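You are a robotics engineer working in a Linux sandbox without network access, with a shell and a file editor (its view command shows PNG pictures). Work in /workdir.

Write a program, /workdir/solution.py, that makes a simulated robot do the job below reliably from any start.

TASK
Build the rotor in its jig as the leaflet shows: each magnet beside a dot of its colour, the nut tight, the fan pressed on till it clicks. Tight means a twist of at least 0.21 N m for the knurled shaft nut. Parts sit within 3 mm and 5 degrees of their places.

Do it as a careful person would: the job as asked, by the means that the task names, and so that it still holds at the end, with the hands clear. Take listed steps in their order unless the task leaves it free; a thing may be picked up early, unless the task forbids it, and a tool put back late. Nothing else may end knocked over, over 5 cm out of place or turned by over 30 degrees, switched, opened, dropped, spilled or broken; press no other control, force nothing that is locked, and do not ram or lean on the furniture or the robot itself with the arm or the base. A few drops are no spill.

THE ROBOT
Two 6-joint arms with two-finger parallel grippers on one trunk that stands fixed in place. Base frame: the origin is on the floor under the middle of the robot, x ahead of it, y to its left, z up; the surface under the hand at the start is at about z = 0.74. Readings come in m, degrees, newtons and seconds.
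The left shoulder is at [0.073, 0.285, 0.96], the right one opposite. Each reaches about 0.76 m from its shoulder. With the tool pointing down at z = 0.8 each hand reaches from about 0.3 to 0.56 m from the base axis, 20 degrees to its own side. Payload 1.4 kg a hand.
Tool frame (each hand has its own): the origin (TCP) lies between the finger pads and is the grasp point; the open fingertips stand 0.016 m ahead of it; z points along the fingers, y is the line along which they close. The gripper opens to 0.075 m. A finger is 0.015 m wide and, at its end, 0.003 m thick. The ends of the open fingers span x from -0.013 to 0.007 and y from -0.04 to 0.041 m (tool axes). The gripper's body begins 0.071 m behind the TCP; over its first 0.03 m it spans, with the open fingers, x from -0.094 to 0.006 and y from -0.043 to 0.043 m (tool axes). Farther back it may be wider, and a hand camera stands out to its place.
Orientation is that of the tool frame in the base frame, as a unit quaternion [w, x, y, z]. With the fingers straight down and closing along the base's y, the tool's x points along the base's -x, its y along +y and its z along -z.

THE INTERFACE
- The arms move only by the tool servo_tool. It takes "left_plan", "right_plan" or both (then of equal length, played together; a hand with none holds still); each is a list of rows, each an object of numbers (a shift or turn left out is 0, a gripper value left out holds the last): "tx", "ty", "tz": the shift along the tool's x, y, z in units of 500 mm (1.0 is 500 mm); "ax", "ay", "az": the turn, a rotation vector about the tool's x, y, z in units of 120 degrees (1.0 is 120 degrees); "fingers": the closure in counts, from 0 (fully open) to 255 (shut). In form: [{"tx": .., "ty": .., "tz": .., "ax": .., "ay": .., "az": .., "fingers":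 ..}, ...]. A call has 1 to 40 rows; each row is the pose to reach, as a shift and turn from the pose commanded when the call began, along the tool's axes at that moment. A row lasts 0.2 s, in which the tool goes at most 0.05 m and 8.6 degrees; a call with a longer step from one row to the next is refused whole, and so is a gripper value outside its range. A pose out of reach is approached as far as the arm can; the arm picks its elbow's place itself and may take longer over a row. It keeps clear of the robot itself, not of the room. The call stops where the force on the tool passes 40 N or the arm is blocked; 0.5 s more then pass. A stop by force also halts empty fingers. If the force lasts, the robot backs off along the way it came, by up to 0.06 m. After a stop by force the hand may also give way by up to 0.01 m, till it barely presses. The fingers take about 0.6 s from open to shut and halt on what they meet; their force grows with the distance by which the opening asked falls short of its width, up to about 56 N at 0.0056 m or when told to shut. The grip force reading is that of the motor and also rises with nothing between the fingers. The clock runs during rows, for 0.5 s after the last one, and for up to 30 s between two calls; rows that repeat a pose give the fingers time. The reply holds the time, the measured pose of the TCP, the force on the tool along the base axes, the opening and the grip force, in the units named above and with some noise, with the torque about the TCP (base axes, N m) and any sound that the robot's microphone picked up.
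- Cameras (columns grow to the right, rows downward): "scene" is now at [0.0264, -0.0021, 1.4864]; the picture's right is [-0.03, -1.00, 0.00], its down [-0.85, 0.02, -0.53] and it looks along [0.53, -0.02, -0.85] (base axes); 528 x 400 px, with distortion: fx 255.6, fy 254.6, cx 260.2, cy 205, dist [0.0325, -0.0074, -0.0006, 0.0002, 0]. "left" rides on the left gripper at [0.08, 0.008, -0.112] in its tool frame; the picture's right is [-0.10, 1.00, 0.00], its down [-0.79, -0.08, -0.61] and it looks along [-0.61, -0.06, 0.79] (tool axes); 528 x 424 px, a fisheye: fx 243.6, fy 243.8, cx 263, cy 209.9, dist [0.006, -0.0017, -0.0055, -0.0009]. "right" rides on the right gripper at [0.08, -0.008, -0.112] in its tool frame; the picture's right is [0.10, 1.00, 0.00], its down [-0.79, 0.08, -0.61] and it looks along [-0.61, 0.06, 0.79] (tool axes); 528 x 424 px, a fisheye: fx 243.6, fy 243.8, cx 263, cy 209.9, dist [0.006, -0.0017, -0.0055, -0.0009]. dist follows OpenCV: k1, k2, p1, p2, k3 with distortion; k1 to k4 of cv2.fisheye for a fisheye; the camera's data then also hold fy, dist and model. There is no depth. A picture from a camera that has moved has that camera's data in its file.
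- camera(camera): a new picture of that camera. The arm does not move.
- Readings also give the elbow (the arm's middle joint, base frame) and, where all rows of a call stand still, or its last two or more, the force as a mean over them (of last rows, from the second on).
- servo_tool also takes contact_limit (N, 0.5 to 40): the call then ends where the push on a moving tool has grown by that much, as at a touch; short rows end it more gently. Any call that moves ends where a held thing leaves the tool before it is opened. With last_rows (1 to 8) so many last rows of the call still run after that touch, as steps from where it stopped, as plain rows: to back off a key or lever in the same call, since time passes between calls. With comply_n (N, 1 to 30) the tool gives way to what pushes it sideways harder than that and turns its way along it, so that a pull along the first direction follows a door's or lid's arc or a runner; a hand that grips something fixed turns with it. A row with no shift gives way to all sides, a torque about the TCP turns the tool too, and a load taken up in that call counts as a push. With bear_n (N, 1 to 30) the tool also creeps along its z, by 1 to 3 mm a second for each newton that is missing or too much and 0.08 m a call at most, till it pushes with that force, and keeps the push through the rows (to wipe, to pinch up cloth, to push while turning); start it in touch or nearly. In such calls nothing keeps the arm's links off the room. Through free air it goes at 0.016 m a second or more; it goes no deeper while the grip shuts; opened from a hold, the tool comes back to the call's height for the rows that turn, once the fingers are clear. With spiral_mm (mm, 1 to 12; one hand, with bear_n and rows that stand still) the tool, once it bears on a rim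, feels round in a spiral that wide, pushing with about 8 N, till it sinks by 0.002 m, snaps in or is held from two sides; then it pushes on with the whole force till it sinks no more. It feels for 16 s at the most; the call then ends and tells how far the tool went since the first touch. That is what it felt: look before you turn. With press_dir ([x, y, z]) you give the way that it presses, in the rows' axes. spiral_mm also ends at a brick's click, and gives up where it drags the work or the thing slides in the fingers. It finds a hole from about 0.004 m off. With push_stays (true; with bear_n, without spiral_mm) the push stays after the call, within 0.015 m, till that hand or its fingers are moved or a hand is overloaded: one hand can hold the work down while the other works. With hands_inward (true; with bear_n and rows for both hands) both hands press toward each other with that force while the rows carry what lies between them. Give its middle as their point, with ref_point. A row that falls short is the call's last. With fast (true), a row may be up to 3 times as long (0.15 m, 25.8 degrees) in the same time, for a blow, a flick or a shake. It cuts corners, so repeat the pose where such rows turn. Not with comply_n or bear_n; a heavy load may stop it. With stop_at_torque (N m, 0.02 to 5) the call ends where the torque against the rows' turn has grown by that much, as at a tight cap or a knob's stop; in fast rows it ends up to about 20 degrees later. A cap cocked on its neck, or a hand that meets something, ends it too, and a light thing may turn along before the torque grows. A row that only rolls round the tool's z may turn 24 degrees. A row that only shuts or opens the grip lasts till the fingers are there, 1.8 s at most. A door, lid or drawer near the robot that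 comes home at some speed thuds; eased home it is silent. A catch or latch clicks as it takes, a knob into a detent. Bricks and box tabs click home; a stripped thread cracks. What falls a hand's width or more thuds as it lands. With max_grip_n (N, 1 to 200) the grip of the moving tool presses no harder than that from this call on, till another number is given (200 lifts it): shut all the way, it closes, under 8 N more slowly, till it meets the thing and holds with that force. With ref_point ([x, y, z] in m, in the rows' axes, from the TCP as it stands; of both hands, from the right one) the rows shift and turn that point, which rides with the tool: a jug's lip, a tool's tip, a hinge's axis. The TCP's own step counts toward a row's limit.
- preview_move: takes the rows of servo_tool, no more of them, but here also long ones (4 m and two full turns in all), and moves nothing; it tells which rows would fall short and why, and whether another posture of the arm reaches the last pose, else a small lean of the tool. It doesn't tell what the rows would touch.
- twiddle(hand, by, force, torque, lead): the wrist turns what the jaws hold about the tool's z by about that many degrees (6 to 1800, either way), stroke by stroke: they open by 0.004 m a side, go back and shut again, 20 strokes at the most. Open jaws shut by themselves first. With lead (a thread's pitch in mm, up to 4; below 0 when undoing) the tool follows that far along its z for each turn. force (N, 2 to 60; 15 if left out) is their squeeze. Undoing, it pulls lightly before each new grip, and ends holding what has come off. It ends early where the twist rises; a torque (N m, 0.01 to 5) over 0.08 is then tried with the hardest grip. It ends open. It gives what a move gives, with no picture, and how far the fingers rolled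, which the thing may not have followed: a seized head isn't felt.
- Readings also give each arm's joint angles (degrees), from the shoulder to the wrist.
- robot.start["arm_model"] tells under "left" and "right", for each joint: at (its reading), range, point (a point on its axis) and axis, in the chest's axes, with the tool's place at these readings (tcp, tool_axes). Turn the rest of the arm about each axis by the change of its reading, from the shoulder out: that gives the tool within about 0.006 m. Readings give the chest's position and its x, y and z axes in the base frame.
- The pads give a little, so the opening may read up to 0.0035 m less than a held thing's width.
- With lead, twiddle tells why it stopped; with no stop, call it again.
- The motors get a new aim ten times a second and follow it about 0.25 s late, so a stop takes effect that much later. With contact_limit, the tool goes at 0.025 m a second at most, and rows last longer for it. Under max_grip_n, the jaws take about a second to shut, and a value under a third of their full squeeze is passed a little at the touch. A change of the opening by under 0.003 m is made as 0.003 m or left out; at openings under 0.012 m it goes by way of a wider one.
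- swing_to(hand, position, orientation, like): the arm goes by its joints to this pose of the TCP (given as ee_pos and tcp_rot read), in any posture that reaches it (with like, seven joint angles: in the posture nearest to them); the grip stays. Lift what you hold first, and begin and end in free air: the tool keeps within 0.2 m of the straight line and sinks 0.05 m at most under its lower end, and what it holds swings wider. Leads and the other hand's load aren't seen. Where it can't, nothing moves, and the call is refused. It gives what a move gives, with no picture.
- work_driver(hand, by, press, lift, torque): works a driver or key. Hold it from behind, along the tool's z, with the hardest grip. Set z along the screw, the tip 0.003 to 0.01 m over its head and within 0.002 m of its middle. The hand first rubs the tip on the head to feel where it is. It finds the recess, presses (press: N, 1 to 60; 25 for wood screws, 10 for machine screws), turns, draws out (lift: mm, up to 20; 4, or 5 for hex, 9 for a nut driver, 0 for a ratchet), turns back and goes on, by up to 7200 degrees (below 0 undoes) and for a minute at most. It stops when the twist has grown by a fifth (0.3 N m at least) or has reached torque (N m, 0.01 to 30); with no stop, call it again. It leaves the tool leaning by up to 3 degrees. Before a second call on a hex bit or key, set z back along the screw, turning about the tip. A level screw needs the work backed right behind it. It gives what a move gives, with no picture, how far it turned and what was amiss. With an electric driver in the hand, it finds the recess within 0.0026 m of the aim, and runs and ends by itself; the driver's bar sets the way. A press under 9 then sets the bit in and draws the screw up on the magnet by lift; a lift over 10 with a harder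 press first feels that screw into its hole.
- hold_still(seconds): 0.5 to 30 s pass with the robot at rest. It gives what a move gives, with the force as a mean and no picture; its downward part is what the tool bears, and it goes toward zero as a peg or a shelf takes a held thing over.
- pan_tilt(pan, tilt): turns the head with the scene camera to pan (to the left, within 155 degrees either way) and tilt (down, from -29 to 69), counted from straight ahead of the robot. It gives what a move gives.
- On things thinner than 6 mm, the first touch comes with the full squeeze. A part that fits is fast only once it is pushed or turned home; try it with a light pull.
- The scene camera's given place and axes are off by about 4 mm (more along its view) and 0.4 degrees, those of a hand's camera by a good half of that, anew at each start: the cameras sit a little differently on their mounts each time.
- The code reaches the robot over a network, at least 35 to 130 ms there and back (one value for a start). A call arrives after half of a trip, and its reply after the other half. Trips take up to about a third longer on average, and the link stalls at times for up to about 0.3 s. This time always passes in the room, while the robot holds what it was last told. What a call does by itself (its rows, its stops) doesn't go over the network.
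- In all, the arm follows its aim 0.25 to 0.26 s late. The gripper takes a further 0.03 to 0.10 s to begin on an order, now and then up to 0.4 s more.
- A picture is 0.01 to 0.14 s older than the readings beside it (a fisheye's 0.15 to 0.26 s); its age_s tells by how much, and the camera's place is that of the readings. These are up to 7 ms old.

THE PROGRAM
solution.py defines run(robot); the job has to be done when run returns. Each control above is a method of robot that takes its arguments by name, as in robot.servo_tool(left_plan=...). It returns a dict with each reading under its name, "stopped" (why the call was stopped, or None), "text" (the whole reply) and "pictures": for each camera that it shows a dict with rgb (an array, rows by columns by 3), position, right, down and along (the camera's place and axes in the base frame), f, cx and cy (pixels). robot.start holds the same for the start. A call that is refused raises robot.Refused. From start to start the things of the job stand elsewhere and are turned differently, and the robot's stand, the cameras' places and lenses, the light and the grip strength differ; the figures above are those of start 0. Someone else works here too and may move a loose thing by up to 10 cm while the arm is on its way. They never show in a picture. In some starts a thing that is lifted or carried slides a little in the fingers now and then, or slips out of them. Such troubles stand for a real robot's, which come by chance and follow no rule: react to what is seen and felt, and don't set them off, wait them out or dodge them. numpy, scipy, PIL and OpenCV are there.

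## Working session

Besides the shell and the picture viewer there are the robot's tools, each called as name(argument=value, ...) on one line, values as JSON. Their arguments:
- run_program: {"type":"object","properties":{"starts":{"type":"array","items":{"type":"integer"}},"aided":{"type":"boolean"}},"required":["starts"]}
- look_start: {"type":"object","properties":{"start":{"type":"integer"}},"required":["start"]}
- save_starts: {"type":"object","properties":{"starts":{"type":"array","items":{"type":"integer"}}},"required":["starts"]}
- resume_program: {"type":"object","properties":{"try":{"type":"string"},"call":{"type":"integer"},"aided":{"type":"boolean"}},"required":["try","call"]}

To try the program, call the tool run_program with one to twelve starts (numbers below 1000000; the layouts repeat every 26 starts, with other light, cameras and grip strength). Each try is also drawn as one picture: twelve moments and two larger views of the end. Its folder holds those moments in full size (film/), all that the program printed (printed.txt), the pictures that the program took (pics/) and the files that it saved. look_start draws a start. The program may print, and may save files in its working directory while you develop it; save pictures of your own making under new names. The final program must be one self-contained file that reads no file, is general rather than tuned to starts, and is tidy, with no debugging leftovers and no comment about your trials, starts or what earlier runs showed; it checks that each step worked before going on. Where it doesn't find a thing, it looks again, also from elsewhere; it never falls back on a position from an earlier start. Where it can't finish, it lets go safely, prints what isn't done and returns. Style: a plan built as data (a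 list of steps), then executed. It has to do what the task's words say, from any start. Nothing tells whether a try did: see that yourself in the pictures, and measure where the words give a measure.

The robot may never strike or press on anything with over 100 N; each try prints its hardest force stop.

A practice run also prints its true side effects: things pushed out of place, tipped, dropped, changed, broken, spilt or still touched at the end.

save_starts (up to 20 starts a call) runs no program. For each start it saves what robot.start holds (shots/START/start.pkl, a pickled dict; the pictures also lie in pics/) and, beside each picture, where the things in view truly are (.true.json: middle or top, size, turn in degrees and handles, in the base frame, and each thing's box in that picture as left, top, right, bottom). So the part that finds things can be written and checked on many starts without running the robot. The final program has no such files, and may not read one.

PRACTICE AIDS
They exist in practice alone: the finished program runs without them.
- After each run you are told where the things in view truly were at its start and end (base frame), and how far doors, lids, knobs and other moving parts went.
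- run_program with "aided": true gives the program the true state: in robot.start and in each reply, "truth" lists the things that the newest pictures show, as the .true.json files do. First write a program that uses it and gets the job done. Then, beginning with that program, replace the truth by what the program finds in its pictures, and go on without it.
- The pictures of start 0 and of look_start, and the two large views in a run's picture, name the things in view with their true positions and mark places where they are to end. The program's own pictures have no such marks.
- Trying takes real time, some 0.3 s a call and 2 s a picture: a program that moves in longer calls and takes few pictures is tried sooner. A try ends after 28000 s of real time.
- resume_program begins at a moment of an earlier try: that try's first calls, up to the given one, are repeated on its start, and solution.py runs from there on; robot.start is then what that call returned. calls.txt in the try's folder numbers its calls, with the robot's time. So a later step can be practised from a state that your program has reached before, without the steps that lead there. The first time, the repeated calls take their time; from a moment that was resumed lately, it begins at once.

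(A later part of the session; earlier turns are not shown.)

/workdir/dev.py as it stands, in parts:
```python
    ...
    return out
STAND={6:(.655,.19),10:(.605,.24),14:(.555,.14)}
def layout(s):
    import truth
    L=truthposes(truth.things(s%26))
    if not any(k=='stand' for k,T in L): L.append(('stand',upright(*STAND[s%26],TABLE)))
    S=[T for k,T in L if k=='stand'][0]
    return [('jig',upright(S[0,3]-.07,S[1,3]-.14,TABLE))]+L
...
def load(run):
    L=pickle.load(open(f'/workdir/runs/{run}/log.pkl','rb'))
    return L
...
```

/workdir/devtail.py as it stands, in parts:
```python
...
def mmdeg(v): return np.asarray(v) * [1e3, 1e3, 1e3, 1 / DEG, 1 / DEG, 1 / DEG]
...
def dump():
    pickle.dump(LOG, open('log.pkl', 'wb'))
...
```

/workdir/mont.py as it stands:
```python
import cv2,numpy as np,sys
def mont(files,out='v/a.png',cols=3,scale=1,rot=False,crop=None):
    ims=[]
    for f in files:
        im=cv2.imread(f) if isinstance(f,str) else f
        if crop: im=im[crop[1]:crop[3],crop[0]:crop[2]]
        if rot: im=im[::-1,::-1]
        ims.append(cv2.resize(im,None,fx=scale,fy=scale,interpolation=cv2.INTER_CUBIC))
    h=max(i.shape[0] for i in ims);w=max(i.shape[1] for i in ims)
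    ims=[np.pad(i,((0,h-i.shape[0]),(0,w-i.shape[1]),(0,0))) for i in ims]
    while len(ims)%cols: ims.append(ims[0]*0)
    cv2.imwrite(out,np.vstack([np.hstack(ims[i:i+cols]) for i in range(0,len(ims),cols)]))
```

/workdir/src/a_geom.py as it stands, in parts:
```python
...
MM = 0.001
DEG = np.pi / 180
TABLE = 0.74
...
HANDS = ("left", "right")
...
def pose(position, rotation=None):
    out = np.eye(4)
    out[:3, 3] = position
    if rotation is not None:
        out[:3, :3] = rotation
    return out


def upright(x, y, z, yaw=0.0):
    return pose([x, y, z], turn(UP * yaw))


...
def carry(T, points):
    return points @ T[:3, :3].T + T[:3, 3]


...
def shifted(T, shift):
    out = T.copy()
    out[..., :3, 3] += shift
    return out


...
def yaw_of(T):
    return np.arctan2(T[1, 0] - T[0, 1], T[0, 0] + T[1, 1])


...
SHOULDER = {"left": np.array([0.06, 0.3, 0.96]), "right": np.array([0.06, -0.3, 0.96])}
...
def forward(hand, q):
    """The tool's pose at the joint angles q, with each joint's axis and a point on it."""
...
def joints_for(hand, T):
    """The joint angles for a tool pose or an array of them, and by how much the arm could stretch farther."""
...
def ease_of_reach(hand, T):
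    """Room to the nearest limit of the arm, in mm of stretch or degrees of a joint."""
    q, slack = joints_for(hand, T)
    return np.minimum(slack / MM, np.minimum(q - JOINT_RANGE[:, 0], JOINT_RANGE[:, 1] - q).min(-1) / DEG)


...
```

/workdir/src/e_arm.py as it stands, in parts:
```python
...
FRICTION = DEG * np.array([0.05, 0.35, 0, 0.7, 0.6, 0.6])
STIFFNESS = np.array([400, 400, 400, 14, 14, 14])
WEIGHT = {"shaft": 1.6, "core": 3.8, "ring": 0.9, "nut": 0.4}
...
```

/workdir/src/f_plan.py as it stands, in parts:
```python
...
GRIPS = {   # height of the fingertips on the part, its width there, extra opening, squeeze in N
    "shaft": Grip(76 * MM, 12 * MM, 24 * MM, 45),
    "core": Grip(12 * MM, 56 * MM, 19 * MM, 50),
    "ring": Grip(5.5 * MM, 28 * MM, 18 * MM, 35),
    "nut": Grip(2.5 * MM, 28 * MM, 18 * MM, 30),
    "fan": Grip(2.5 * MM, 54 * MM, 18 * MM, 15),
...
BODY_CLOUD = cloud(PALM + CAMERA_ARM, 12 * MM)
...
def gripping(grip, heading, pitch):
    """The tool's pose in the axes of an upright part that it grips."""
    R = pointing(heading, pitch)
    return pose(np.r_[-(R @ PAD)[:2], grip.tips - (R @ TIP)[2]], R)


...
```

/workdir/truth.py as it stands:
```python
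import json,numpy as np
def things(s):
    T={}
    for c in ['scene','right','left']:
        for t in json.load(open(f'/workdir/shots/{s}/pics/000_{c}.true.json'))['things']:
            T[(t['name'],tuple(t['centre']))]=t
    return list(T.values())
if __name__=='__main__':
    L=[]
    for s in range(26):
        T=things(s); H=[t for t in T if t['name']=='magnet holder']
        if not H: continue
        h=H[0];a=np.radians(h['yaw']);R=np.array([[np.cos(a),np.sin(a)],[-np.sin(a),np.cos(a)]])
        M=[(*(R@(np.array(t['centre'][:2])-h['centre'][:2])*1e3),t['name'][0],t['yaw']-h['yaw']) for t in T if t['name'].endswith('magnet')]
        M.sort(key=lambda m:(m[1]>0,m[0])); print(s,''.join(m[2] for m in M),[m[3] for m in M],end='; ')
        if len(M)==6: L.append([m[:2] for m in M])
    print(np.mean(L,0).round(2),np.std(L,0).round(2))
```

resume_program(try="028_start9", call=613, aided=true)

```text
start 9: the program ran to its end; ended at 872 s after 11 calls; force stops 0; side effects: none; picture: runs/030_start9/film.png
truly, at the start (base frame, m): collared shaft middle [0.519, 0.345, 0.797], turned -77.0 degrees; slotted core middle [0.424, 0.107, 0.756], turned -126.0 degrees; brass end ring middle [0.643, 0.009, 0.747], turned -53.0 degrees; red magnet middle [0.394, -0.132, 0.761], turned -84.0 degrees; blue magnet middle [0.399, -0.179, 0.761], turned -84.0 degrees; red magnet middle [0.404, -0.225, 0.761], turned -84.0 degrees; blue magnet middle [0.442, -0.127, 0.761], turned -84.0 degrees; red magnet middle [0.447, -0.174, 0.761], turned -84.0 degrees; blue magnet middle [0.452, -0.22, 0.761], turned -84.0 degrees; knurled shaft nut middle [0.51, -0.173, 0.746], turned -123.0 degrees; cooling fan middle [0.57, -0.314, 0.747], turned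 54.0 degrees; shaft holder middle [0.605, 0.14, 0.754], turned -90.0 degrees; magnet holder middle [0.423, -0.176, 0.747], turned -84.0 degrees
truly, at the end (base frame, m): collared shaft middle [0.535, 0.0, 0.814], turned -98.0 degrees; slotted core middle [0.535, 0.0, 0.811], turned -98.0 degrees; brass end ring middle [0.535, 0.0, 0.833], turned 172.0 degrees; knurled shaft nut middle [0.535, 0.0, 0.846], turned -107.0 degrees; cooling fan middle [0.535, 0.0, 0.863], turned 44.0 degrees; shaft holder middle [0.605, 0.14, 0.754], turned -90.0 degrees; magnet holder middle [0.423, -0.176, 0.747], turned -84.0 degrees; leaflet middle [0.802, -0.08, 0.873], turned -91.0 degrees
 #614 send r {'max_grip_n': np.int64(30)} t 862.1 F [-2.3, -0.4, -1.3] M [0.0, -0.02, -0.02] w 52.8 g 26.4 None []
 #615 look right 0.1s [-0.05  0.12  0.12  0.01 -0.01  0.02] ji76 st100 fa79 co53 held fan [-0.03  0.09 -0.01  0.11 -0.02 -0.01]
 #615 settle 0 calls True [-0.39 -0.41 -1.  ] [-0.17  0.38 -0.06]
 #616 look right 0.1s [-0.03 -0.02  0.02 -0.    0.    0.  ] ji73 st100 fa80 co55 held fan [-0.02  0.06  0.    0.08  0.01 -0.01]
up (1.9 0.4 133.7) tilt -0.0,-0.2 yaw -10.0 axis [ 1.42 -0.14] [-2.3, -0.4, -1.3]
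   TRUTH collared shaft [0.535, 0.0, 0.814] yaw -99.0 tilt 0 [0.757, 0.871]
   TRUTH cooling fan [0.536, 0.0, 0.881] yaw 44.0 tilt 0 [0.873, 0.889]
 #618 look right 0.1s [-0.07  0.34  0.5   0.07 -0.03  0.03] ji77 st97 fa85 co51 held fan [ 0.01  0.04 -0.04  0.08 -0.   -0.01]
(-1, 0) (1.5 0.0 127.5) tilt 0.5,0.1 yaw -10.1 axis [ 1.37 -0.42] [-2.6, -1.7, -0.2]
   TRUTH collared shaft [0.535, 0.0, 0.814] yaw -99.0 tilt 0 [0.757, 0.871]
   TRUTH cooling fan [0.535, 0.0, 0.875] yaw 44.0 tilt 1 [0.867, 0.883]
 #620 look right 0.1s [-0.67 -0.14 -1.02 -0.09  0.16  0.02] ji79 st80 fa79 co51 held fan [ 0.04  0.05 -0.04  0.08 -0.03 -0.  ]
(-2, 0) (1.1 -0.3 125.5) tilt 0.3,-0.2 yaw -10.1 axis [ 1.45 -0.53] [3.1, 2.3, -0.6]
   TRUTH collared shaft [0.535, 0.0, 0.814] yaw -98.0 tilt 0 [0.757, 0.871]
   TRUTH cooling fan [0.535, 0.0, 0.872] yaw 44.0 tilt 1 [0.865, 0.88]
== mark tip at call 620 t 866.8
 #622 send r {'max_grip_n': np.int64(200)} t 869.4 F [-3.9, -2.7, 0.8] M [0.02, -0.02, 0.0] w 71.9 g 0.1 None []
 #624 look right 0.1s [-0.37  0.18  0.17  0.    0.04  0.05] ji81 st96 fa68 co49
released (1.2 -0.7 116.0) tilt 2.2,-1.0 yaw -10.1 axis [ 1.61 -0.45] [2.0, 0.4, -1.9]
   TRUTH collared shaft [0.535, 0.0, 0.814] yaw -98.0 tilt 0 [0.757, 0.871]
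   TRUTH cooling fan [0.535, 0.0, 0.863] yaw 44.0 tilt 0 [0.855, 0.87]
== mark rest at call 624 t 871.8
```

```bash
cd /workdir; grep -v "look right" runs/030_start9/printed.txt | head -14| cut -c1-190
```

```text
 #614 send r {'max_grip_n': np.int64(30)} t 862.1 F [-2.3, -0.4, -1.3] M [0.0, -0.02, -0.02] w 52.8 g 26.4 None []
 #615 settle 0 calls True [-0.39 -0.41 -1.  ] [-0.17  0.38 -0.06]
up (1.9 0.4 133.7) tilt -0.0,-0.2 yaw -10.0 axis [ 1.42 -0.14] [-2.3, -0.4, -1.3]
   TRUTH collared shaft [0.535, 0.0, 0.814] yaw -99.0 tilt 0 [0.757, 0.871]
   TRUTH cooling fan [0.536, 0.0, 0.881] yaw 44.0 tilt 0 [0.873, 0.889]
(-1, 0) (1.5 0.0 127.5) tilt 0.5,0.1 yaw -10.1 axis [ 1.37 -0.42] [-2.6, -1.7, -0.2]
   TRUTH collared shaft [0.535, 0.0, 0.814] yaw -99.0 tilt 0 [0.757, 0.871]
   TRUTH cooling fan [0.535, 0.0, 0.875] yaw 44.0 tilt 1 [0.867, 0.883]
(-2, 0) (1.1 -0.3 125.5) tilt 0.3,-0.2 yaw -10.1 axis [ 1.45 -0.53] [3.1, 2.3, -0.6]
   TRUTH collared shaft [0.535, 0.0, 0.814] yaw -98.0 tilt 0 [0.757, 0.871]
   TRUTH cooling fan [0.535, 0.0, 0.872] yaw 44.0 tilt 1 [0.865, 0.88]
== mark tip at call 620 t 866.8
 #622 send r {'max_grip_n': np.int64(200)} t 869.4 F [-3.9, -2.7, 0.8] M [0.02, -0.02, 0.0] w 71.9 g 0.1 None []
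released (1.2 -0.7 116.0) tilt 2.2,-1.0 yaw -10.1 axis [ 1.61 -0.45] [2.0, 0.4, -1.9]
```

```bash
cd /workdir && cat > t17.py <<'EOF'
from dev import *
from scipy.optimize import minimize
S=[]
for run in sorted(glob.glob('runs/0[123]*')):
    run=os.path.basename(run)
    try: L=load(run)
    except Exception: continue
    tr={e[1]:e[4] for e in L if e[0]=='call'};ks={e[1]:e[3] for e in L if e[0]=='call'}
    seq={h:[] for h in HANDS}
    for e in L:
        if e[0]=='aim' and len(e)==7:
            _,n,h,aim,rd,held,k=e
            bad=bool(tr[n]['stopped']) or 'bear_n' in ks[n]
            rows=ks[n][h+'_plan']
            contact=tr[n][h+'_force'][2]>3 or (held is None and tr[n][h+'_gripper_force']>5)
            seq[h].append(dict(n=n,h=h,a=joints_for(h,aim)[0],q=joints_for(h,rd)[0],held=held,bad=bad,contact=contact,k=k,run=run,grip='max_grip_n' in ks[n]))
    S+=[s for s in seq.values() if len(s)>5]
pickle.dump(S,open('seqs.pkl','wb'))
print([(s[0]['run'],len(s)) for s in S])
for s in S:
    if s[0]['run'] in ('028_start9',):
        for p,e in zip(s,s[1:40]):
            print(e['n'],e['held'],e['k'],'da',(e['a']-p['a'])/DEG,'dq',(e['q']-p['q'])/DEG,'e',(e['a']-e['q'])/DEG,e['contact'])
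EOF
python3 t17.py | cut -c1-230
```

```text
[('015_start0', 40), ('015_start1', 41), ('015_start2', 40), ('015_start3', 40), ('016_start9', 32), ('017_start9', 47), ('018_start0', 101), ('018_start1', 102), ('019_start1', 32), ('020_start1', 40), ('022_start9', 166), ('023_
584 None 1 da [0. 0. 0. 0. 0. 0.] dq [ 0.05 -0.04 -0.55  0.33  0.02  0.02] e [-0.11 -1.13  1.64 -0.58 -0.26 -0.12] False
585 None 11 da [-39.24  -3.65  29.55 -21.33 -15.91 -27.86] dq [-39.22  -3.83  30.1  -20.8  -15.11 -27.03] e [-0.13 -0.95  1.1  -1.1  -1.06 -0.94] False
587 None 7 da [ 2.37  8.49 -2.   -6.63  2.54  2.87] dq [ 2.19  7.68 -1.39 -6.99  0.85  1.73] e [ 0.05 -0.15  0.49 -0.75  0.63  0.19] False
589 None 2 da [-0.03  0.08  0.19 -0.25 -0.01 -0.03] dq [ 0.05  0.16 -0.14 -0.16  0.19  0.  ] e [-0.03 -0.23  0.82 -0.84  0.43  0.16] False
590 None 2 da [ 0.01 -0.03  0.38 -0.35  0.    0.01] dq [ 0.08 -0.01  0.56 -0.46  0.11  0.08] e [-0.11 -0.26  0.64 -0.73  0.32  0.09] False
592 None 1 da [0. 0. 0. 0. 0. 0.] dq [-0.03 -0.04  0.07 -0.39  0.2   0.02] e [-0.08 -0.22  0.58 -0.33  0.12  0.07] True
593 fan 6 da [ 0.08 -2.53 -1.27  4.15 -0.12 -0.07] dq [ 0.05 -2.13 -0.98  3.7  -0.07 -0.05] e [-0.05 -0.63  0.28  0.11  0.07  0.05] False
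595 fan 4 da [  0.16  -9.65 -14.85  25.07   0.04   0.  ] dq [  0.23  -9.71 -14.46  23.09   0.06   0.14] e [-0.12 -0.56 -0.11  2.09  0.05 -0.09] False
596 fan 10 da [ 39.62   5.36  -6.62 -11.44  25.98  46.  ] dq [39.29  5.34 -7.7  -8.05 24.75 44.5 ] e [ 0.21 -0.55  0.97 -1.31  1.28  1.41] False
597 fan 1 da [ 0.02 -0.44  1.76 -2.01 -0.41  0.33] dq [ 0.11 -0.14  1.52 -1.78  0.55  1.29] e [ 0.11 -0.85  1.21 -1.54  0.32  0.45] False
599 fan 3 da [-0.07  0.94  0.75 -1.31 -0.88 -0.94] dq [ 0.02  0.24  1.59 -2.52 -0.26 -0.2 ] e [ 0.02 -0.15  0.38 -0.33 -0.31 -0.29] False
600 fan 2 da [ 0.01 -0.46  1.09 -0.62  0.    0.01] dq [-0.04  0.12  0.47 -0.06 -0.05 -0.09] e [ 0.06 -0.74  0.99 -0.89 -0.25 -0.2 ] False
601 fan 2 da [ 0.03 -0.21  0.11  0.1   0.02  0.02] dq [-0.01  0.01 -0.    0.11  0.1   0.07] e [ 0.1  -0.95  1.1  -0.9  -0.34 -0.24] False
602 fan 2 da [ 0.05 -0.14 -0.05  0.19  0.03  0.04] dq [ 0.1  -0.03  0.08  0.07 -0.01 -0.02] e [ 0.06 -1.06  0.97 -0.78 -0.3  -0.18] False
603 fan 2 da [-0.01 -0.05 -0.25  0.3  -0.01 -0.01] dq [ 0.11 -0.01 -0.2  -0.01  0.12  0.07] e [-0.06 -1.1   0.92 -0.47 -0.43 -0.26] False
604 fan 2 da [-0.06 -0.18  0.15  0.03 -0.04 -0.05] dq [-0.12 -0.1   0.08 -0.1  -0.01  0.  ] e [-0.   -1.18  0.99 -0.35 -0.46 -0.32] False
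605 fan 2 da [ 0.02 -0.19  0.25 -0.06  0.01  0.01] dq [ 0.04 -0.13 -0.25  0.33 -0.13 -0.07] e [-0.03 -1.24  1.49 -0.74 -0.33 -0.24] False
606 fan 2 da [-0.04 -0.15  0.48 -0.33 -0.02 -0.03] dq [-0.12 -0.31  0.83 -0.14 -0.04 -0.08] e [ 0.05 -1.08  1.14 -0.93 -0.3  -0.18] False
607 fan 2 da [ 0.04  0.27 -0.49  0.23  0.02  0.03] dq [ 0.05  0.01 -0.02  0.    0.03  0.04] e [ 0.04 -0.82  0.66 -0.71 -0.31 -0.19] False
608 fan 2 da [ 0.01  0.26 -0.49  0.22  0.01  0.01] dq [ 0.05  0.05 -0.66 -0.11  0.08 -0.02] e [ 0.01 -0.6   0.84 -0.38 -0.38 -0.16] False
610 fan 2 da [ 0.   -0.3   0.98 -0.68  0.    0.  ] dq [-0.01 -0.05  0.32  0.07 -0.08  0.04] e [ 0.02 -0.86  1.49 -1.13 -0.3  -0.2 ] False
611 fan 2 da [ 0.01  0.01  0.22 -0.23  0.01  0.01] dq [-0.02 -0.05  0.64 -0.22  0.05  0.1 ] e [ 0.05 -0.8   1.08 -1.14 -0.34 -0.29] False
612 fan 2 da [ 0.03  0.26 -0.62  0.36  0.02  0.02] dq [ 0.11  0.07 -0.39 -0.02  0.11 -0.07] e [-0.03 -0.61  0.84 -0.75 -0.43 -0.2 ] False
614 fan 8 da [ 0.04  1.51 -0.39 -0.65  0.27  0.24] dq [-0.02  1.02 -0.49 -0.18 -0.09  0.03] e [ 0.03 -0.11  0.95 -1.22 -0.07  0.  ] True
616 fan 4 da [ 0.02 -0.11  0.86 -1.03  0.06 -0.11] dq [ 0.02  0.04  0.02 -0.06  0.01  0.02] e [ 0.03 -0.27  1.79 -2.2  -0.02 -0.13] True
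618 fan 6 da [ 0.11 -0.72 -2.45  4.42  0.47 -0.12] dq [ 0.15 -0.4  -1.03  1.86  0.15 -0.11] e [-0.01 -0.59  0.37  0.36  0.29 -0.13] False
620 fan 2 da [-0.01  0.15 -0.17  0.02 -0.01 -0.01] dq [-0.02 -0.   -0.07  0.07 -0.01 -0.01] e [-0.01 -0.43  0.27  0.31  0.29 -0.13] False
621 fan 2 da [-0.    0.17 -0.16 -0.02 -0.   -0.  ] dq [-0.03  0.06 -0.37  0.05  0.06  0.03] e [ 0.02 -0.32  0.48  0.25  0.23 -0.17] False
622 fan 2 da [ 0.03 -0.03  0.41 -0.38  0.02  0.03] dq [ 0.05  0.14 -0.27  0.27 -0.02 -0.03] e [ 0.01 -0.5   1.15 -0.41  0.27 -0.11] False
623 fan 2 da [-0.   -0.02  0.36 -0.35 -0.   -0.  ] dq [ 0.    0.04  0.44  0.01 -0.    0.02] e [-0.   -0.55  1.08 -0.76  0.27 -0.14] False
624 fan 2 da [-0.01  0.26 -0.53  0.27 -0.01 -0.01] dq [-0.02 -0.17  0.16 -0.36 -0.04 -0.03] e [ 0.01 -0.12  0.38 -0.12  0.3  -0.12] False
625 fan 6 da [-0.   -0.07  1.79 -3.13 -0.22  0.14] dq [-0.02  0.33  0.77 -1.6   0.03  0.07] e [ 0.02 -0.53  1.4  -1.65  0.06 -0.06] True
627 fan 4 da [-0.02 -0.06  1.05 -1.21  0.1  -0.11] dq [-0.02 -0.39  1.38 -1.74 -0.06 -0.04] e [ 0.01 -0.2   1.07 -1.12  0.22 -0.13] True
629 fan 6 da [-0.1  -4.88  7.01 -6.92 -0.6   0.48] dq [-0.08 -4.24  7.42 -7.26 -0.04  0.12] e [-0.01 -0.84  0.67 -0.78 -0.34  0.23] False
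631 fan 2 da [-0.   -0.2   0.39 -0.2  -0.   -0.  ] dq [ 0.   -0.01 -0.01  0.02  0.    0.  ] e [-0.01 -1.04  1.07 -1.   -0.34  0.23] False
632 fan 2 da [ 0.   -0.18  0.39 -0.21  0.    0.  ] dq [-0.04 -0.35  0.78 -0.28 -0.04  0.  ] e [ 0.03 -0.86  0.68 -0.93 -0.29  0.23] False
633 fan 2 da [ 0.02  0.1  -0.21  0.12  0.01  0.01] dq [-0.05  0.02 -0.05  0.04 -0.03 -0.04] e [ 0.1  -0.79  0.52 -0.85 -0.25  0.28] False
634 fan 2 da [ 0.05  0.08 -0.18  0.09  0.03  0.04] dq [ 0.07 -0.05  0.07 -0.16  0.06  0.02] e [ 0.08 -0.65  0.27 -0.59 -0.28  0.3 ] False
635 fan 9 da [-0.1   0.84  1.41 -2.27  0.18 -0.02] dq [-0.08  0.44  0.63 -1.67  0.02  0.02] e [ 0.07 -0.25  1.04 -1.2  -0.11  0.27] False
```

```bash
cd /workdir && cat > t18.py <<'EOF'
from dev import *
from scipy.optimize import minimize
S=pickle.load(open('seqs.pkl','rb'))
for s in S:
    for e in s:
        T,ax,pt=forward(e['h'],e['q']);e['J']=np.c_[np.cross(ax,T[:3,3]-pt),ax].T
        e['Ji']=np.linalg.inv(e['J']);e['sag']=-e['J'][2]/STIFFNESS*WEIGHT.get(e['held'],0)
def ev(f,g,soft=0,out=None,joint=False):
    R=[]
    for s in S:
        b=np.zeros(6)
        for p,e in zip(s,s[1:]):
            if e['bad'] or p['bad']: b=b*0;continue
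            a=e['a']+(b if joint else e['Ji']@b)+e['sag']
            d=a-p['q']
            q=a-(np.clip(d,-f,f) if not soft else f*np.tanh(d/f/soft))
            r=e['q']-q
            if e['contact'] or e['grip']: continue
            x=e['J']@r
            b=b+g*(r if joint else x)
            R.append(np.r_[x[:3]*1e3,np.linalg.norm((e['J']@(e['a']-p['a']))[:3])*1e3,e['k']])
    R=np.array(R)
    return R
def cost(R): return np.mean(np.minimum(np.linalg.norm(R[:,:3],axis=1),5))
def rep(tag,R):
    print(tag,'all %.2f'%cost(R),*['%s: n%d h %.2f z %.2f'%(nm,m.sum(),np.median(np.linalg.norm(R[m,:2],axis=1)),np.median(abs(R[m,2]))) for nm,m in (('tiny',R[:,3]<2.5),('mid',(R[:,3]>2.5)&(R[:,3]<15)),('big',R[:,3]>15))])
f0=FRICTION+1e-5
for g in (0,.15,.3,.5,.7): rep(('cart',g),ev(f0,g));rep(('joint',g),ev(f0,g,joint=True))
for soft in (0,1):
    r=minimize(lambda v:cost(ev(abs(v[:6])*DEG+1e-6,v[6],soft)),np.r_[.05,.3,.2,.7,.5,.5,.3],method='Powell',options=dict(maxfev=300,xtol=.02));print(r.x);rep('fit',ev(abs(r.x[:6])*DEG+1e-6,r.x[6],soft))
EOF
python3 t18.py
```

```text
('cart', 0) all 2.43 tiny: n328 h 1.41 z 1.32 mid: n424 h 1.33 z 1.50 big: n115 h 1.92 z 1.50
('joint', 0) all 2.43 tiny: n328 h 1.41 z 1.32 mid: n424 h 1.33 z 1.50 big: n115 h 1.92 z 1.50
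('cart', 0.15) all 2.23 tiny: n328 h 0.98 z 1.26 mid: n424 h 1.32 z 1.39 big: n115 h 1.73 z 1.55
('joint', 0.15) all 2.23 tiny: n328 h 1.02 z 1.25 mid: n424 h 1.35 z 1.39 big: n115 h 1.67 z 1.54
('cart', 0.3) all 2.25 tiny: n328 h 0.95 z 1.03 mid: n424 h 1.42 z 1.46 big: n115 h 1.70 z 1.54
('joint', 0.3) all 2.25 tiny: n328 h 0.96 z 1.03 mid: n424 h 1.45 z 1.47 big: n115 h 1.67 z 1.52
('cart', 0.5) all 2.31 tiny: n328 h 0.91 z 0.98 mid: n424 h 1.58 z 1.60 big: n115 h 1.80 z 1.61
('joint', 0.5) all 2.31 tiny: n328 h 0.91 z 0.99 mid: n424 h 1.65 z 1.60 big: n115 h 1.85 z 1.55
('cart', 0.7) all 2.39 tiny: n328 h 0.89 z 0.93 mid: n424 h 1.72 z 1.85 big: n115 h 2.14 z 1.60
('joint', 0.7) all 2.39 tiny: n328 h 0.89 z 0.93 mid: n424 h 1.74 z 1.84 big: n115 h 2.12 z 1.54
[0.03 0.25 0.12 0.44 0.39 0.28 0.13]
fit all 1.71 tiny: n328 h 0.60 z 0.63 mid: n424 h 0.95 z 1.04 big: n115 h 1.51 z 1.41
[-0.04  0.28  0.12  0.48  0.45  0.35  0.11]
fit all 1.66 tiny: n328 h 0.58 z 0.66 mid: n424 h 0.85 z 0.97 big: n115 h 1.46 z 1.34
```

```bash
cd /workdir && cat >> t18.py <<'EOF'
def ekf(f0,fs,walk,noise,jn,rn,soft=1,show=False,wsig=0):
    R=[]
    for s in S:
        x=np.r_[f0,np.zeros(6)];P=np.diag(np.r_[(fs*f0)**2,[(2.0*MM if s[0]['n']>100 else .6*MM)**2]*3,[(.1*DEG)**2]*3])
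        for p,e in zip(s,s[1:]):
            if e['bad'] or p['bad']: x[6:]=0;continue
            f=np.maximum(x[:6],.01*DEG)
            a=e['a']+e['Ji']@x[6:]+e['sag'];u=(a-p['q'])/f/soft
            th=np.tanh(u);r=e['q']-(a-f*th);sech=1-th**2
            if e['contact'] or e['grip']: continue
            H=np.c_[np.diag(-(th-u*sech)),(1-sech/soft)[:,None]*e['Ji']]
            move=np.linalg.norm((e['J']@(e['a']-p['a']))[:3])
            P[6:,6:]+=np.diag([walk**2]*3+[(walk*1.5)**2]*3)
            N=e['Ji']@np.diag([noise**2]*3+[rn**2]*3)@e['Ji'].T+np.diag((jn*f0*(1+move/.03))**2+(.02*DEG)**2)
            Sg=H@P@H.T+N;m=r@np.linalg.solve(Sg,r);Sg=Sg*max(1,m/12)
            K=P@H.T@np.linalg.inv(Sg);x=x+K@r;P=P-K@H@P
            R.append(np.r_[(e['J']@r)[:3]*1e3,move*1e3,e['k']])
        if show: print(s[0]['run'],s[0]['h'],len(s),x[:6]/DEG,mmdeg(x[6:]))
    return np.array(R)
f0=DEG*np.array([.04,.27,.12,.48,.45,.35])
print('EKF')
for walk in (0,.1,.25):
  for fs in (0.001,.3):
    rep((walk,fs),ekf(f0,fs,walk*MM,.4*MM,.3,.1*DEG))
ekf(f0,.4,.15*MM,.4*MM,.3,.1*DEG,show=True)
EOF
sed -i 's/^for g in (0,.15.*//; s/^for soft in (0,1):/for soft in ():/' t18.py; python3 t18.py
```

```text
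EKF
(0, 0.001) all 1.66 tiny: n328 h 0.64 z 0.65 mid: n424 h 0.84 z 0.89 big: n115 h 1.46 z 1.21
(0, 0.3) all 1.63 tiny: n328 h 0.64 z 0.60 mid: n424 h 0.86 z 0.91 big: n115 h 1.49 z 1.27
(0.1, 0.001) all 1.61 tiny: n328 h 0.57 z 0.56 mid: n424 h 0.84 z 0.89 big: n115 h 1.52 z 1.34
(0.1, 0.3) all 1.58 tiny: n328 h 0.58 z 0.52 mid: n424 h 0.84 z 0.91 big: n115 h 1.48 z 1.34
(0.25, 0.001) all 1.62 tiny: n328 h 0.57 z 0.57 mid: n424 h 0.84 z 0.91 big: n115 h 1.46 z 1.34
(0.25, 0.3) all 1.60 tiny: n328 h 0.57 z 0.55 mid: n424 h 0.88 z 0.92 big: n115 h 1.46 z 1.34
015_start0 right 40 [0.04 0.27 0.17 0.39 0.33 0.31] [-0.02  0.18 -0.38 -0.01 -0.05 -0.02]
015_start1 left 41 [0.03 0.22 0.09 0.38 0.3  0.34] [-0.32 -0.21 -1.04 -0.03  0.1  -0.13]
015_start2 right 40 [0.03 0.21 0.09 0.34 0.36 0.22] [-0.42  0.31 -0.89 -0.02  0.09  0.09]
015_start3 left 40 [0.03 0.17 0.13 0.36 0.28 0.28] [ 0.13 -0.24  0.01 -0.01  0.13  0.  ]
016_start9 right 32 [0.04 0.35 0.19 0.74 0.43 0.36] [-0.7  -0.32 -0.88 -0.07  0.09 -0.01]
017_start9 right 47 [0.05 0.3  0.12 0.6  0.5  0.48] [0. 0. 0. 0. 0. 0.]
018_start0 right 101 [0.03 0.25 0.03 0.41 0.49 0.55] [-0.4   0.   -1.05 -0.02  0.06 -0.  ]
018_start1 left 102 [0.03 0.26 0.04 0.52 0.52 0.49] [-0.57 -0.12 -0.15  0.04  0.05  0.06]
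019_start1 right 32 [0.04 0.27 0.12 0.5  0.45 0.33] [-0.27 -0.19  0.38  0.02 -0.   -0.01]
020_start1 left 40 [0.04 0.31 0.16 0.52 0.44 0.34] [-0.78  0.44  0.05  0.02  0.03  0.02]
022_start9 right 166 [0.02 0.27 0.18 0.62 0.44 0.41] [-0.78 -0.7   0.51 -0.01  0.03 -0.01]
023_start9 left 32 [0.05 0.28 0.1  0.68 0.69 0.5 ] [-0.82 -0.14 -0.35 -0.09  0.15  0.01]
023_start9 right 50 [0.05 0.32 0.21 0.66 0.64 0.49] [-0.22 -0.63 -0.39 -0.05  0.11 -0.01]
024_start9 right 57 [0.04 0.27 0.11 0.28 0.61 0.53] [-0.08  0.25  0.05  0.22 -0.09 -0.02]
025_start9 right 66 [0.04 0.12 0.07 0.13 0.59 0.51] [ 1.07  0.85  0.85  0.22 -0.26 -0.08]
026_start9 right 30 [0.03 0.15 0.09 0.26 0.51 0.43] [ 0.26  1.17  0.64  0.1  -0.13 -0.06]
027_start9 right 67 [0.05 0.34 0.12 0.54 0.58 0.56] [ 0.53  0.25 -1.08 -0.06 -0.02 -0.21]
028_start9 right 72 [0.03 0.37 0.18 0.69 0.5  0.39] [ 0.7   0.65 -1.19 -0.17  0.21 -0.08]
029_start9 right 12 [0.04 0.25 0.14 0.45 0.46 0.36] [0. 0. 0. 0. 0. 0.]
030_start9 right 6 [0.04 0.27 0.13 0.33 0.44 0.35] [ 1.62  0.5  -1.9   0.02 -0.02  0.  ]
```

```bash
cd /workdir && cat > t19.py <<'EOF'
from dev import *
for s in range(26):
    L=layout(s);out=[]
    for k,T in L:
        if k in('holder','red','blue'):
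            if k=='holder': out.append('holder(%.2f,%.2f)%d'%(*T[:2,3],yaw_of(T)/DEG))
            continue
        if k in('jig','stand'):
            if k=='jig': out.append('jig(%.3f,%.2f)'%(*T[:2,3],))
            continue
        d=min(np.linalg.norm((T[:3,3]-SHOULDER[h])[:2]) for h in HANDS)
        best=max((float(ease_of_reach(h,pose(T[:3,3])@gripping(GRIPS[k],np.arctan2(*(T[:3,3]-SHOULDER[h])[1::-1]),p*DEG))),p,h[0]) for h in HANDS for p in (0,10,20,30,40,45,50))
        out.append('%s(%.2f,%.2f)%s'%(k,*T[:2,3],' **d%.3f e%.0f p%d %s**'%(d,*best) if best[0]<25 else ''))
    print(s,*out)
for p in (45,50,52,55,60):
    T=upright(0,0,TABLE)@gripping(GRIPS['nut'],0,p*DEG);print(p,(carry(T,BODY_CLOUD)[:,2].min()-TABLE)*1e3,[d for d in np.arange(.5,.8,.002) if ease_of_reach('left',shifted(T,[.06+d,.3,0]))>0][-1])
EOF
python3 t19.py
```

```text
0 jig(0.535,-0.10) shaft(0.42,0.20) core(0.34,0.04) ring(0.61,-0.15) nut(0.59,-0.23) fan(0.67,-0.31) holder(0.44,-0.21)-71
1 jig(0.535,-0.10) shaft(0.44,0.20) core(0.50,0.07) ring(0.65,-0.15) nut(0.59,-0.25) fan(0.78,-0.28) **d0.724 e-26 p50 r** holder(0.45,-0.31)-112
2 jig(0.535,0.10) shaft(0.40,0.13) core(0.65,0.04) ring(0.43,0.22) nut(0.62,-0.09) fan(0.67,-0.16) holder(0.45,-0.02)-55
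3 jig(0.535,0.05) shaft(0.44,0.12) core(0.43,0.01) ring(0.46,0.22) nut(0.60,-0.12) fan(0.71,-0.23) holder(0.45,-0.12)-86
4 jig(0.535,0.10) shaft(0.66,0.13) core(0.39,0.07) ring(0.49,0.45) nut(0.69,0.01) **d0.687 e11 p50 l** fan(0.66,-0.09) holder(0.49,-0.10)-89
5 jig(0.535,-0.10) shaft(0.64,-0.24) core(0.45,-0.16) ring(0.48,0.04) nut(0.66,-0.11) fan(0.69,-0.36) holder(0.50,-0.33)-95
6 jig(0.585,0.05) shaft(0.44,0.12) core(0.61,0.38) ring(0.47,0.28) nut(0.62,-0.06) fan(0.65,-0.15) holder(0.46,-0.04)-58
7 jig(0.585,0.10) shaft(0.34,0.14) core(0.41,0.03) ring(0.51,0.43) nut(0.67,0.01) fan(0.66,-0.08) holder(0.49,-0.10)-72
8 jig(0.485,-0.10) shaft(0.60,-0.06) core(0.46,0.06) ring(0.35,-0.01) nut(0.57,-0.17) fan(0.57,-0.27) holder(0.35,-0.16)-58
9 jig(0.535,0.00) shaft(0.52,0.34) core(0.42,0.11) ring(0.64,0.01) nut(0.51,-0.17) fan(0.57,-0.31) holder(0.42,-0.18)-84
10 jig(0.535,0.10) shaft(0.45,0.16) core(0.57,0.43) ring(0.42,0.28) nut(0.60,0.02) fan(0.65,-0.06) holder(0.48,-0.05)-59
11 jig(0.485,0.10) shaft(0.33,0.14) core(0.60,0.10) ring(0.54,0.40) nut(0.57,0.03) fan(0.60,-0.10) holder(0.43,-0.10)-73
12 jig(0.535,0.10) shaft(0.46,0.23) core(0.48,0.40) ring(0.41,0.11) nut(0.63,-0.07) fan(0.66,-0.18) holder(0.51,-0.09)-126
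13 jig(0.535,0.00) shaft(0.66,-0.08) core(0.52,0.26) ring(0.41,0.07) nut(0.59,-0.12) fan(0.65,-0.23) holder(0.47,-0.15)-66
14 jig(0.485,0.00) shaft(0.44,0.26) core(0.39,0.16) ring(0.49,0.18) nut(0.60,-0.12) fan(0.53,-0.23) holder(0.39,-0.13)-87
15 jig(0.535,0.00) shaft(0.50,0.24) core(0.45,0.15) ring(0.41,0.23) nut(0.63,-0.14) fan(0.63,-0.32) holder(0.42,-0.11)-84
16 jig(0.535,-0.10) shaft(0.59,0.27) core(0.36,-0.08) ring(0.45,0.07) nut(0.72,-0.10) **d0.692 e7 p50 r** fan(0.65,-0.28) holder(0.46,-0.26)-83
17 jig(0.535,0.00) shaft(0.34,0.18) core(0.44,-0.02) ring(0.62,0.29) nut(0.64,-0.10) fan(0.56,-0.12) holder(0.44,-0.20)-71
18 jig(0.585,0.10) shaft(0.48,0.07) core(0.43,0.18) ring(0.33,0.19) nut(0.69,0.02) **d0.690 e8 p50 l** fan(0.61,-0.03) holder(0.45,-0.07)-115
19 jig(0.585,0.00) shaft(0.40,0.33) core(0.70,0.02) **d0.703 e-5 p50 l** ring(0.53,0.14) nut(0.71,-0.10) **d0.676 e22 p50 r** fan(0.63,-0.15) holder(0.42,-0.11)-92
20 jig(0.535,-0.10) shaft(0.57,0.15) core(0.44,0.04) ring(0.34,0.05) nut(0.62,-0.16) fan(0.66,-0.25) holder(0.52,-0.26)-85
21 jig(0.485,0.10) shaft(0.37,0.16) core(0.60,-0.07) ring(0.52,0.34) nut(0.60,0.09) fan(0.55,-0.20) holder(0.35,-0.02)-96
22 jig(0.535,0.00) shaft(0.32,0.12) core(0.42,-0.01) ring(0.44,0.26) nut(0.56,-0.21) fan(0.62,-0.31) holder(0.45,-0.20)-92Traceback (most recent call last):
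  File "/workdir/t19.py", line 3, in <module>
    L=layout(s);out=[]
  File "/workdir/dev.py", line 26, in layout
    if not any(k=='stand' for k,T in L): L.append(('stand',upright(*STAND[s%26],TABLE)))
                                                                    ~~~~~^^^^^^
KeyError: 23
```

```bash
cd /workdir && cat x3.py x5.py; cat t8.py; python3 -c "
import truth
print([(t['name'],t['centre']) for t in truth.things(23) if 'magnet' not in t['name']])"
```

```text
def run(robot):
    job=begin(robot,'014_start9','hover');w=job.world
    try:
        co=job.part['core'];arm=job.arms['right'];job.arms['left'].aim_known=arm.aim_known=False
        arm.find_aim();arm.line(shifted(arm.tool,UP*8*MM))
        job.line_up(arm,lambda:job.seat(135*MM),np.zeros(3),(.6*MM,1.5*MM,.7*DEG))
        job.look(arm.hand);print(rel(job,co));truth_of(job,'core')
        for z in (110,85,62):
            r=arm.line(job.tool_for(arm,job.seat(z*MM)),4*MM,contact_limit=12);job.look(arm.hand)
            print(rel(job,co));truth_of(job,'core','collared')
        arm.grip(75*MM);arm.held=None
        w.put(co,job.seat(54*MM),spread(.7,.7,3,1,1,3))
        job.look(arm.hand);print(rel(job,co));truth_of(job,'core','collared')
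        arm.line(shifted(backed(arm.tool,.06),UP*.02));job.look(arm.hand);print(rel(job,co));print(rel(job,job.part['shaft']));truth_of(job,'core','collared');mark(job,'core')
    except Exception: traceback.print_exc()
    dump()
def run(robot):
    job=begin(robot,'017_start9','mag0');w=job.world;k=1;rng=np.random.default_rng(0)
    try:
        for m in job.magnets: m.shapes=SHAPES[m.kind]
        co=job.part['core'];a=SLOTS[k];flip=np.pi
        slot=lambda z,x=0,y=0: w.pose(co)@upright(*polar(SLOT_RADIUS*MM,a),z,a+flip)@pose([x,y,0])
        m=job.magnets[1]
        hold=best_hold([(w.pose(m),.02,1),(slot(16*MM),.025,.5)],[(GRIPS['edges'],[0,np.pi])],w.standing(m));print(hold[:3],hold.tool[:3,2])
        job.pick(m,hold);arm=job.arms[hold.hand];job.look(arm.hand)
        arm.travel(job.tool_for(arm,slot(44*MM)))
        job.line_up(arm,lambda:slot(35*MM),np.zeros(3),(.6*MM,1.5*MM,.8*DEG));mark(job,'hover');print(w.joints[arm.hand]/DEG)
        def at(): T=inverse(slot(32*MM))@w.pose(m);return np.r_[T[:3,3]*1e3,T[:2,2]/DEG]
        for i in range(18):
            x=[0,-1,1][i%3]*MM
            arm.settle(job.tool_for(arm,slot(34.5*MM,x)),arm.held.base[:3,3],(.5*MM,1.2*MM,1.2*DEG));p0=at()
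            arm.line(job.tool_for(arm,slot(28.5*MM,x)),2*MM);p1=at();F=job.rig.state[arm.hand+'_force']
            w.doubt(co,spread(.2,.2,0,.1,.1,.2));job.look(arm.hand);p2=at()
            arm.line(job.tool_for(arm,slot(23*MM,x)),2*MM);p3=at()
            print('PECK',now(),x*1e3,p0[:3],p1[:3],p2,p3[:3],[(t['tilt']) for t in job.rig.state['truth'] if 'blue' in t['name'] and t['centre'][2]>.8])
            arm.line(job.tool_for(arm,slot(36*MM)),4*MM);job.look(arm.hand)
    except Exception: traceback.print_exc()
    dump()
from dev import *
import truth
ROUND=DEG*np.arange(-180,180,5)
def desc(h,ends):
    if h.hand is None: return '--------'
    T=[e[0]@h.tool for e in ends];hd=lambda T:round(np.arctan2(-T[0,1],T[1,1])/DEG)
    return f"{h.hand[0]}{'f' if h.grip.width<.006 else ''}{h.cost:.0f}(p{round(np.arccos(-T[0][2,2])/DEG)},{','.join(str(hd(t)) for t in T)})"
for s in range(26):
    if s==23: continue
    t=time.time();L=layout(s);J=L[0][1];out=[]
    sc=lambda skip:[(SHAPES[k],T) for k,T in L if k not in skip]
    P=dict(L);at=lambda z,r=0,a=0:J@upright(r*np.cos(a),r*np.sin(a),z*MM,a)
    e=[(P['shaft'],.01,1),(at(5.5),.04,1)];out.append('sh '+desc(best_hold(e,[(GRIPS['shaft'],ROUND)],sc(['shaft'])),e))
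    st=[(SHAPES['shaft'],at(5.5))]
    e=[(P['core'],.01,1),(at(42),.088,.5)];out.append('co '+desc(best_hold(e,[(GRIPS['core'],ROUND)],sc(['shaft','core'])+st),e))
    st+=[(SHAPES['core'],at(42))]
    for i,a in enumerate(SLOTS):
        c=['red','blue'][i%2];R=[]
        for k,T in L:
            if k==c:
              for flip in (0,np.pi):
                e=[(T,.02,1),(swung(at(58,.0207,a),at(58,.0207,a)[:3,3],flip),.025,.5)]
                h=best_hold(e,[(GRIPS['edges'],[0,np.pi]),(GRIPS['faces'],[np.pi/2,-np.pi/2])],[(SHAPES[k2],T2) for k2,T2 in L if T2 is not T and k2 not in('shaft','core')]+st);R.append((h.cost,desc(h,e)))
        out.append(min(R)[1]+'/%d'%sum(r[0]<np.inf for r in R))
    for k in ('ring','nut','fan'):
        e=[(P[k],.01,1)];out.append(k[0]+' '+desc(best_hold(e,[(GRIPS[k],ROUND)],sc(['shaft','core',k])+st),e))
    print(s,'%.0fs'%(time.time()-t),' '.join(out))
[('collared shaft', [0.483, 0.225, 0.797]), ('slotted core', [0.488, 0.314, 0.756]), ('brass end ring', [0.427, 0.075, 0.747]), ('knurled shaft nut', [0.671, 0.022, 0.746]), ('cooling fan', [0.631, -0.099, 0.747])]
```

View /workdir/shots/23/pics/000_scene.png

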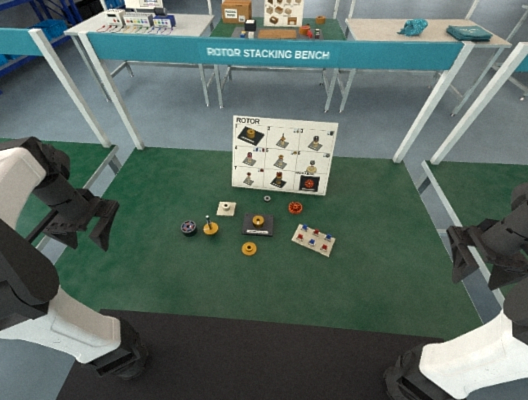

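```bash
cd /workdir; cat x2.py; grep -n "TRUTH coll\|^(" runs/01[1-4]_start9/printed.txt | cut -c1-170 | head -40; sed -i 's/STAND={6:/STAND={23:(.605,.19),6:/' dev.py; python3 t19.py | tail -9
```

```text
def down(arm): return (arm.tool[:3,:3].T@-UP).tolist()
def run(robot):
    job=begin(robot);w=job.world
    try:
        job.survey();job.read_magnets();job.read_mark(job.part['core']);job.read_mark(job.part['shaft'])
        for t in w.things: print(t.kind,desc(t.base))
        print(job.dots);mark(job,'survey')
        sh=job.part['shaft']
        hold=best_hold([(w.pose(sh),.01,1),(job.seat(5.5*MM),.04,1)],[(GRIPS['shaft'],ANY_HEADING)],w.standing(sh));print(hold[:3])
        job.pick(sh,hold);arm=job.arms[hold.hand];job.look(arm.hand);mark(job,'picked')
        arm.travel(job.tool_for(arm,job.seat(52*MM)))
        job.line_up(arm,lambda:job.seat(41*MM),np.zeros(3),(.6*MM,1.5*MM,.7*DEG));mark(job,'hover')
        print(desc(inverse(job.seat(-TABLE))@w.pose(sh)))
        arm.send([arm.aim],bear_n=6,spiral_mm=4,press_dir=down(arm));job.look(arm.hand)
        print(desc(inverse(job.seat(-TABLE))@w.pose(sh)))
    except Exception: traceback.print_exc()
    dump()
runs/012_start9/printed.txt:28:(np.float64(0.5503038493123964), 'left', Grip(tips=0.076, width=0.012, room=0.024, force=45))
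runs/012_start9/printed.txt:42:(-0.3 0.2 40.6) tilt 0.2,-0.5 yaw -0.3
runs/012_start9/printed.txt:45:(1.8 -2.4 21.7) tilt -0.4,0.8 yaw -0.1
runs/013_start9/printed.txt:2:(-0.1 1.2 39.8) tilt 0.5,-0.7 yaw -0.2
runs/013_start9/printed.txt:3:   TRUTH collared shaft [0.535, 0.001, 0.837] yaw -92.0 tilt 2 [0.778, 0.895]
runs/013_start9/printed.txt:9:   TRUTH collared shaft [0.534, 0.002, 0.835] yaw -92.0 tilt 2 [0.777, 0.893]
runs/013_start9/printed.txt:14:   TRUTH collared shaft [0.534, 0.002, 0.835] yaw -92.0 tilt 2 [0.777, 0.893]
runs/013_start9/printed.txt:19:   TRUTH collared shaft [0.537, -0.002, 0.828] yaw -94.0 tilt 3 [0.769, 0.887]
runs/013_start9/printed.txt:24:   TRUTH collared shaft [0.537, -0.002, 0.827] yaw -94.0 tilt 3 [0.769, 0.886]
runs/013_start9/printed.txt:27:(0.6 -0.7 17.4) tilt -0.0,-0.4 yaw 0.9
runs/013_start9/printed.txt:28:   TRUTH collared shaft [0.535, 0.0, 0.814] yaw -90.0 tilt 0 [0.757, 0.871]
runs/013_start9/printed.txt:30:(0.6 -0.7 17.3) tilt -0.0,-0.3 yaw 0.7
runs/013_start9/printed.txt:31:   TRUTH collared shaft [0.535, 0.0, 0.814] yaw -90.0 tilt 0 [0.757, 0.871]
runs/014_start9/printed.txt:1:(np.float64(0.7130893140476045), 'right', Grip(tips=0.012, width=0.056, room=0.019, force=50)) 32.50000000000002
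runs/014_start9/printed.txt:10:(419.7 93.1 8.1) tilt 1.4,1.4 yaw -36.5
runs/014_start9/printed.txt:22:(-0.2 -3.6 129.8) tilt 1.1,0.8 yaw -0.3
runs/014_start9/printed.txt:26:(2.7 1.8 55.6) tilt -1.5,0.0 yaw -0.3
runs/014_start9/printed.txt:27:   TRUTH collared shaft [0.534, 0.0, 0.814] yaw -90.0 tilt 1 [0.757, 0.872]
22 jig(0.535,0.00) shaft(0.32,0.12) core(0.42,-0.01) ring(0.44,0.26) nut(0.56,-0.21) fan(0.62,-0.31) holder(0.45,-0.20)-92
23 jig(0.535,0.05) shaft(0.48,0.23) core(0.49,0.31) ring(0.43,0.07) nut(0.67,0.02) fan(0.63,-0.10)
24 jig(0.535,-0.10) shaft(0.63,-0.04) core(0.44,0.01) ring(0.56,0.24) nut(0.61,-0.13) fan(0.58,-0.24) holder(0.42,-0.19)-53
25 jig(0.535,0.05) shaft(0.65,0.09) core(0.48,0.18) ring(0.52,0.33) nut(0.63,0.01) fan(0.65,-0.07) holder(0.38,-0.04)-73
45 21.945436482630033 0.6800000000000002
50 8.578191240387278 0.6980000000000002
52 3.2126234852074553 0.7040000000000002
55 -4.83531270730686 0.7140000000000002
60 -18.192990496115556 0.7280000000000002
```

```bash
cd /workdir && grep PECK runs/022_start9/printed.txt | cut -c1-200
```

```text
PECK 241 0.0 [-0.11  0.25  2.82] [ 0.05 -0.89 -1.33] [ 0.36 -0.31 -1.58 -0.26 -0.11] [-0.01 -0.37 -8.84] [1]
PECK 251 -1.0 [-0.54  0.03  1.82] [-0.15 -0.7  -3.37] [-0.29  0.17 -4.42 -0.18 -0.11] [-0.62 -0.43 -7.51] [1]
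PECK 257 1.0 [ 1.07 -0.18  1.53] [ 1.99  0.03 -0.97] [ 2.97  0.09  0.24 -0.72  0.13] [ 5.73 -1.26 -1.88] [4]
PECK 272 0.0 [ 1.33 -1.07  4.39] [ 1.51 -0.86 -0.36] [ 1.83 -0.69  0.08 -0.37  0.07] [ 1.3  -0.48 -8.11] [6]
PECK 284 -1.0 [-1.   -0.03  2.14] [-0.86  0.62 -0.72] [-0.15  0.64 -0.44 -0.16  0.05] [ 0.24 -0.61 -7.79] [6]
PECK 292 1.0 [1.44 0.18 1.69] [ 0.52 -0.81 -2.79] [ 1.47 -0.08 -2.21 -0.2  -0.02] [ 1.08  0.34 -7.36] [6]
PECK 306 0.0 [-0.4   0.01  2.14] [ 0.39 -0.39 -2.52] [ 0.82  0.25 -2.49 -0.1   0.06] [ 0.16 -0.45 -8.36] [6]
PECK 320 -1.0 [-1.18 -0.04  1.77] [-1.11  0.38 -0.95] [ 0.16  0.6  -0.57 -0.18 -0.04] [ 0.7   0.24 -7.88] [6]
PECK 326 1.0 [ 1.16 -0.01  3.27] [ 1.04  0.82 -3.12] [ 1.39  0.25 -2.13  0.07 -0.05] [ 1.03  0.53 -6.52] [6]
PECK 341 0.0 [ 1.6  -0.78  3.47] [-0.28 -0.72 -4.5 ] [-0.11  0.35 -4.93  0.24 -0.12] [-0.59 -1.19 -7.55] [6]
PECK 347 -1.0 [-1.2   0.13  2.53] [-0.41 -0.45 -3.56] [ 0.73  0.28 -2.48 -0.22  0.13] [-0.86 -0.28 -6.52] [6]
PECK 355 1.0 [ 0.74 -0.08  2.36] [-0.37 -0.61 -3.46] [ 0.13 -0.28 -3.23  0.18  0.01] [ 0.06  0.29 -7.21] [6]
PECK 370 0.0 [ 0.48 -0.56  1.95] [-0.65 -0.57 -2.62] [-0.1   0.08 -2.34  0.24 -0.07] [-0.62 -0.22 -6.36] [6]
PECK 385 -1.0 [-1.87  0.29  1.51] [-2.57  0.21  0.15] [-1.81  1.28  0.31  0.01 -0.06] [-1.12 -0.4  -8.02] [6]
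PECK 393 1.0 [ 0.65 -0.01  2.95] [ 0.54  0.03 -1.65] [ 1.01 -0.61 -0.77 -0.24  0.19] [ 1.07 -0.59 -2.63] [7]
PECK 405 0.0 [-0.19  0.28  1.74] [ 0.39  0.   -4.02] [ 0.24  0.07 -4.87  0.07 -0.05] [ 0.13  0.09 -6.45] [7]
PECK 415 -1.0 [-0.86  0.05  2.38] [-0.75 -0.94 -0.73] [ 0.14  0.27 -0.6  -0.08  0.06] [-0.22 -0.37 -6.56] [8]
PECK 427 1.0 [1.29 0.28 2.76] [ 0.53  0.27 -3.32] [ 0.97  0.15 -2.19  0.    0.14] [ 0.01 -0.5  -6.13] [8]
```

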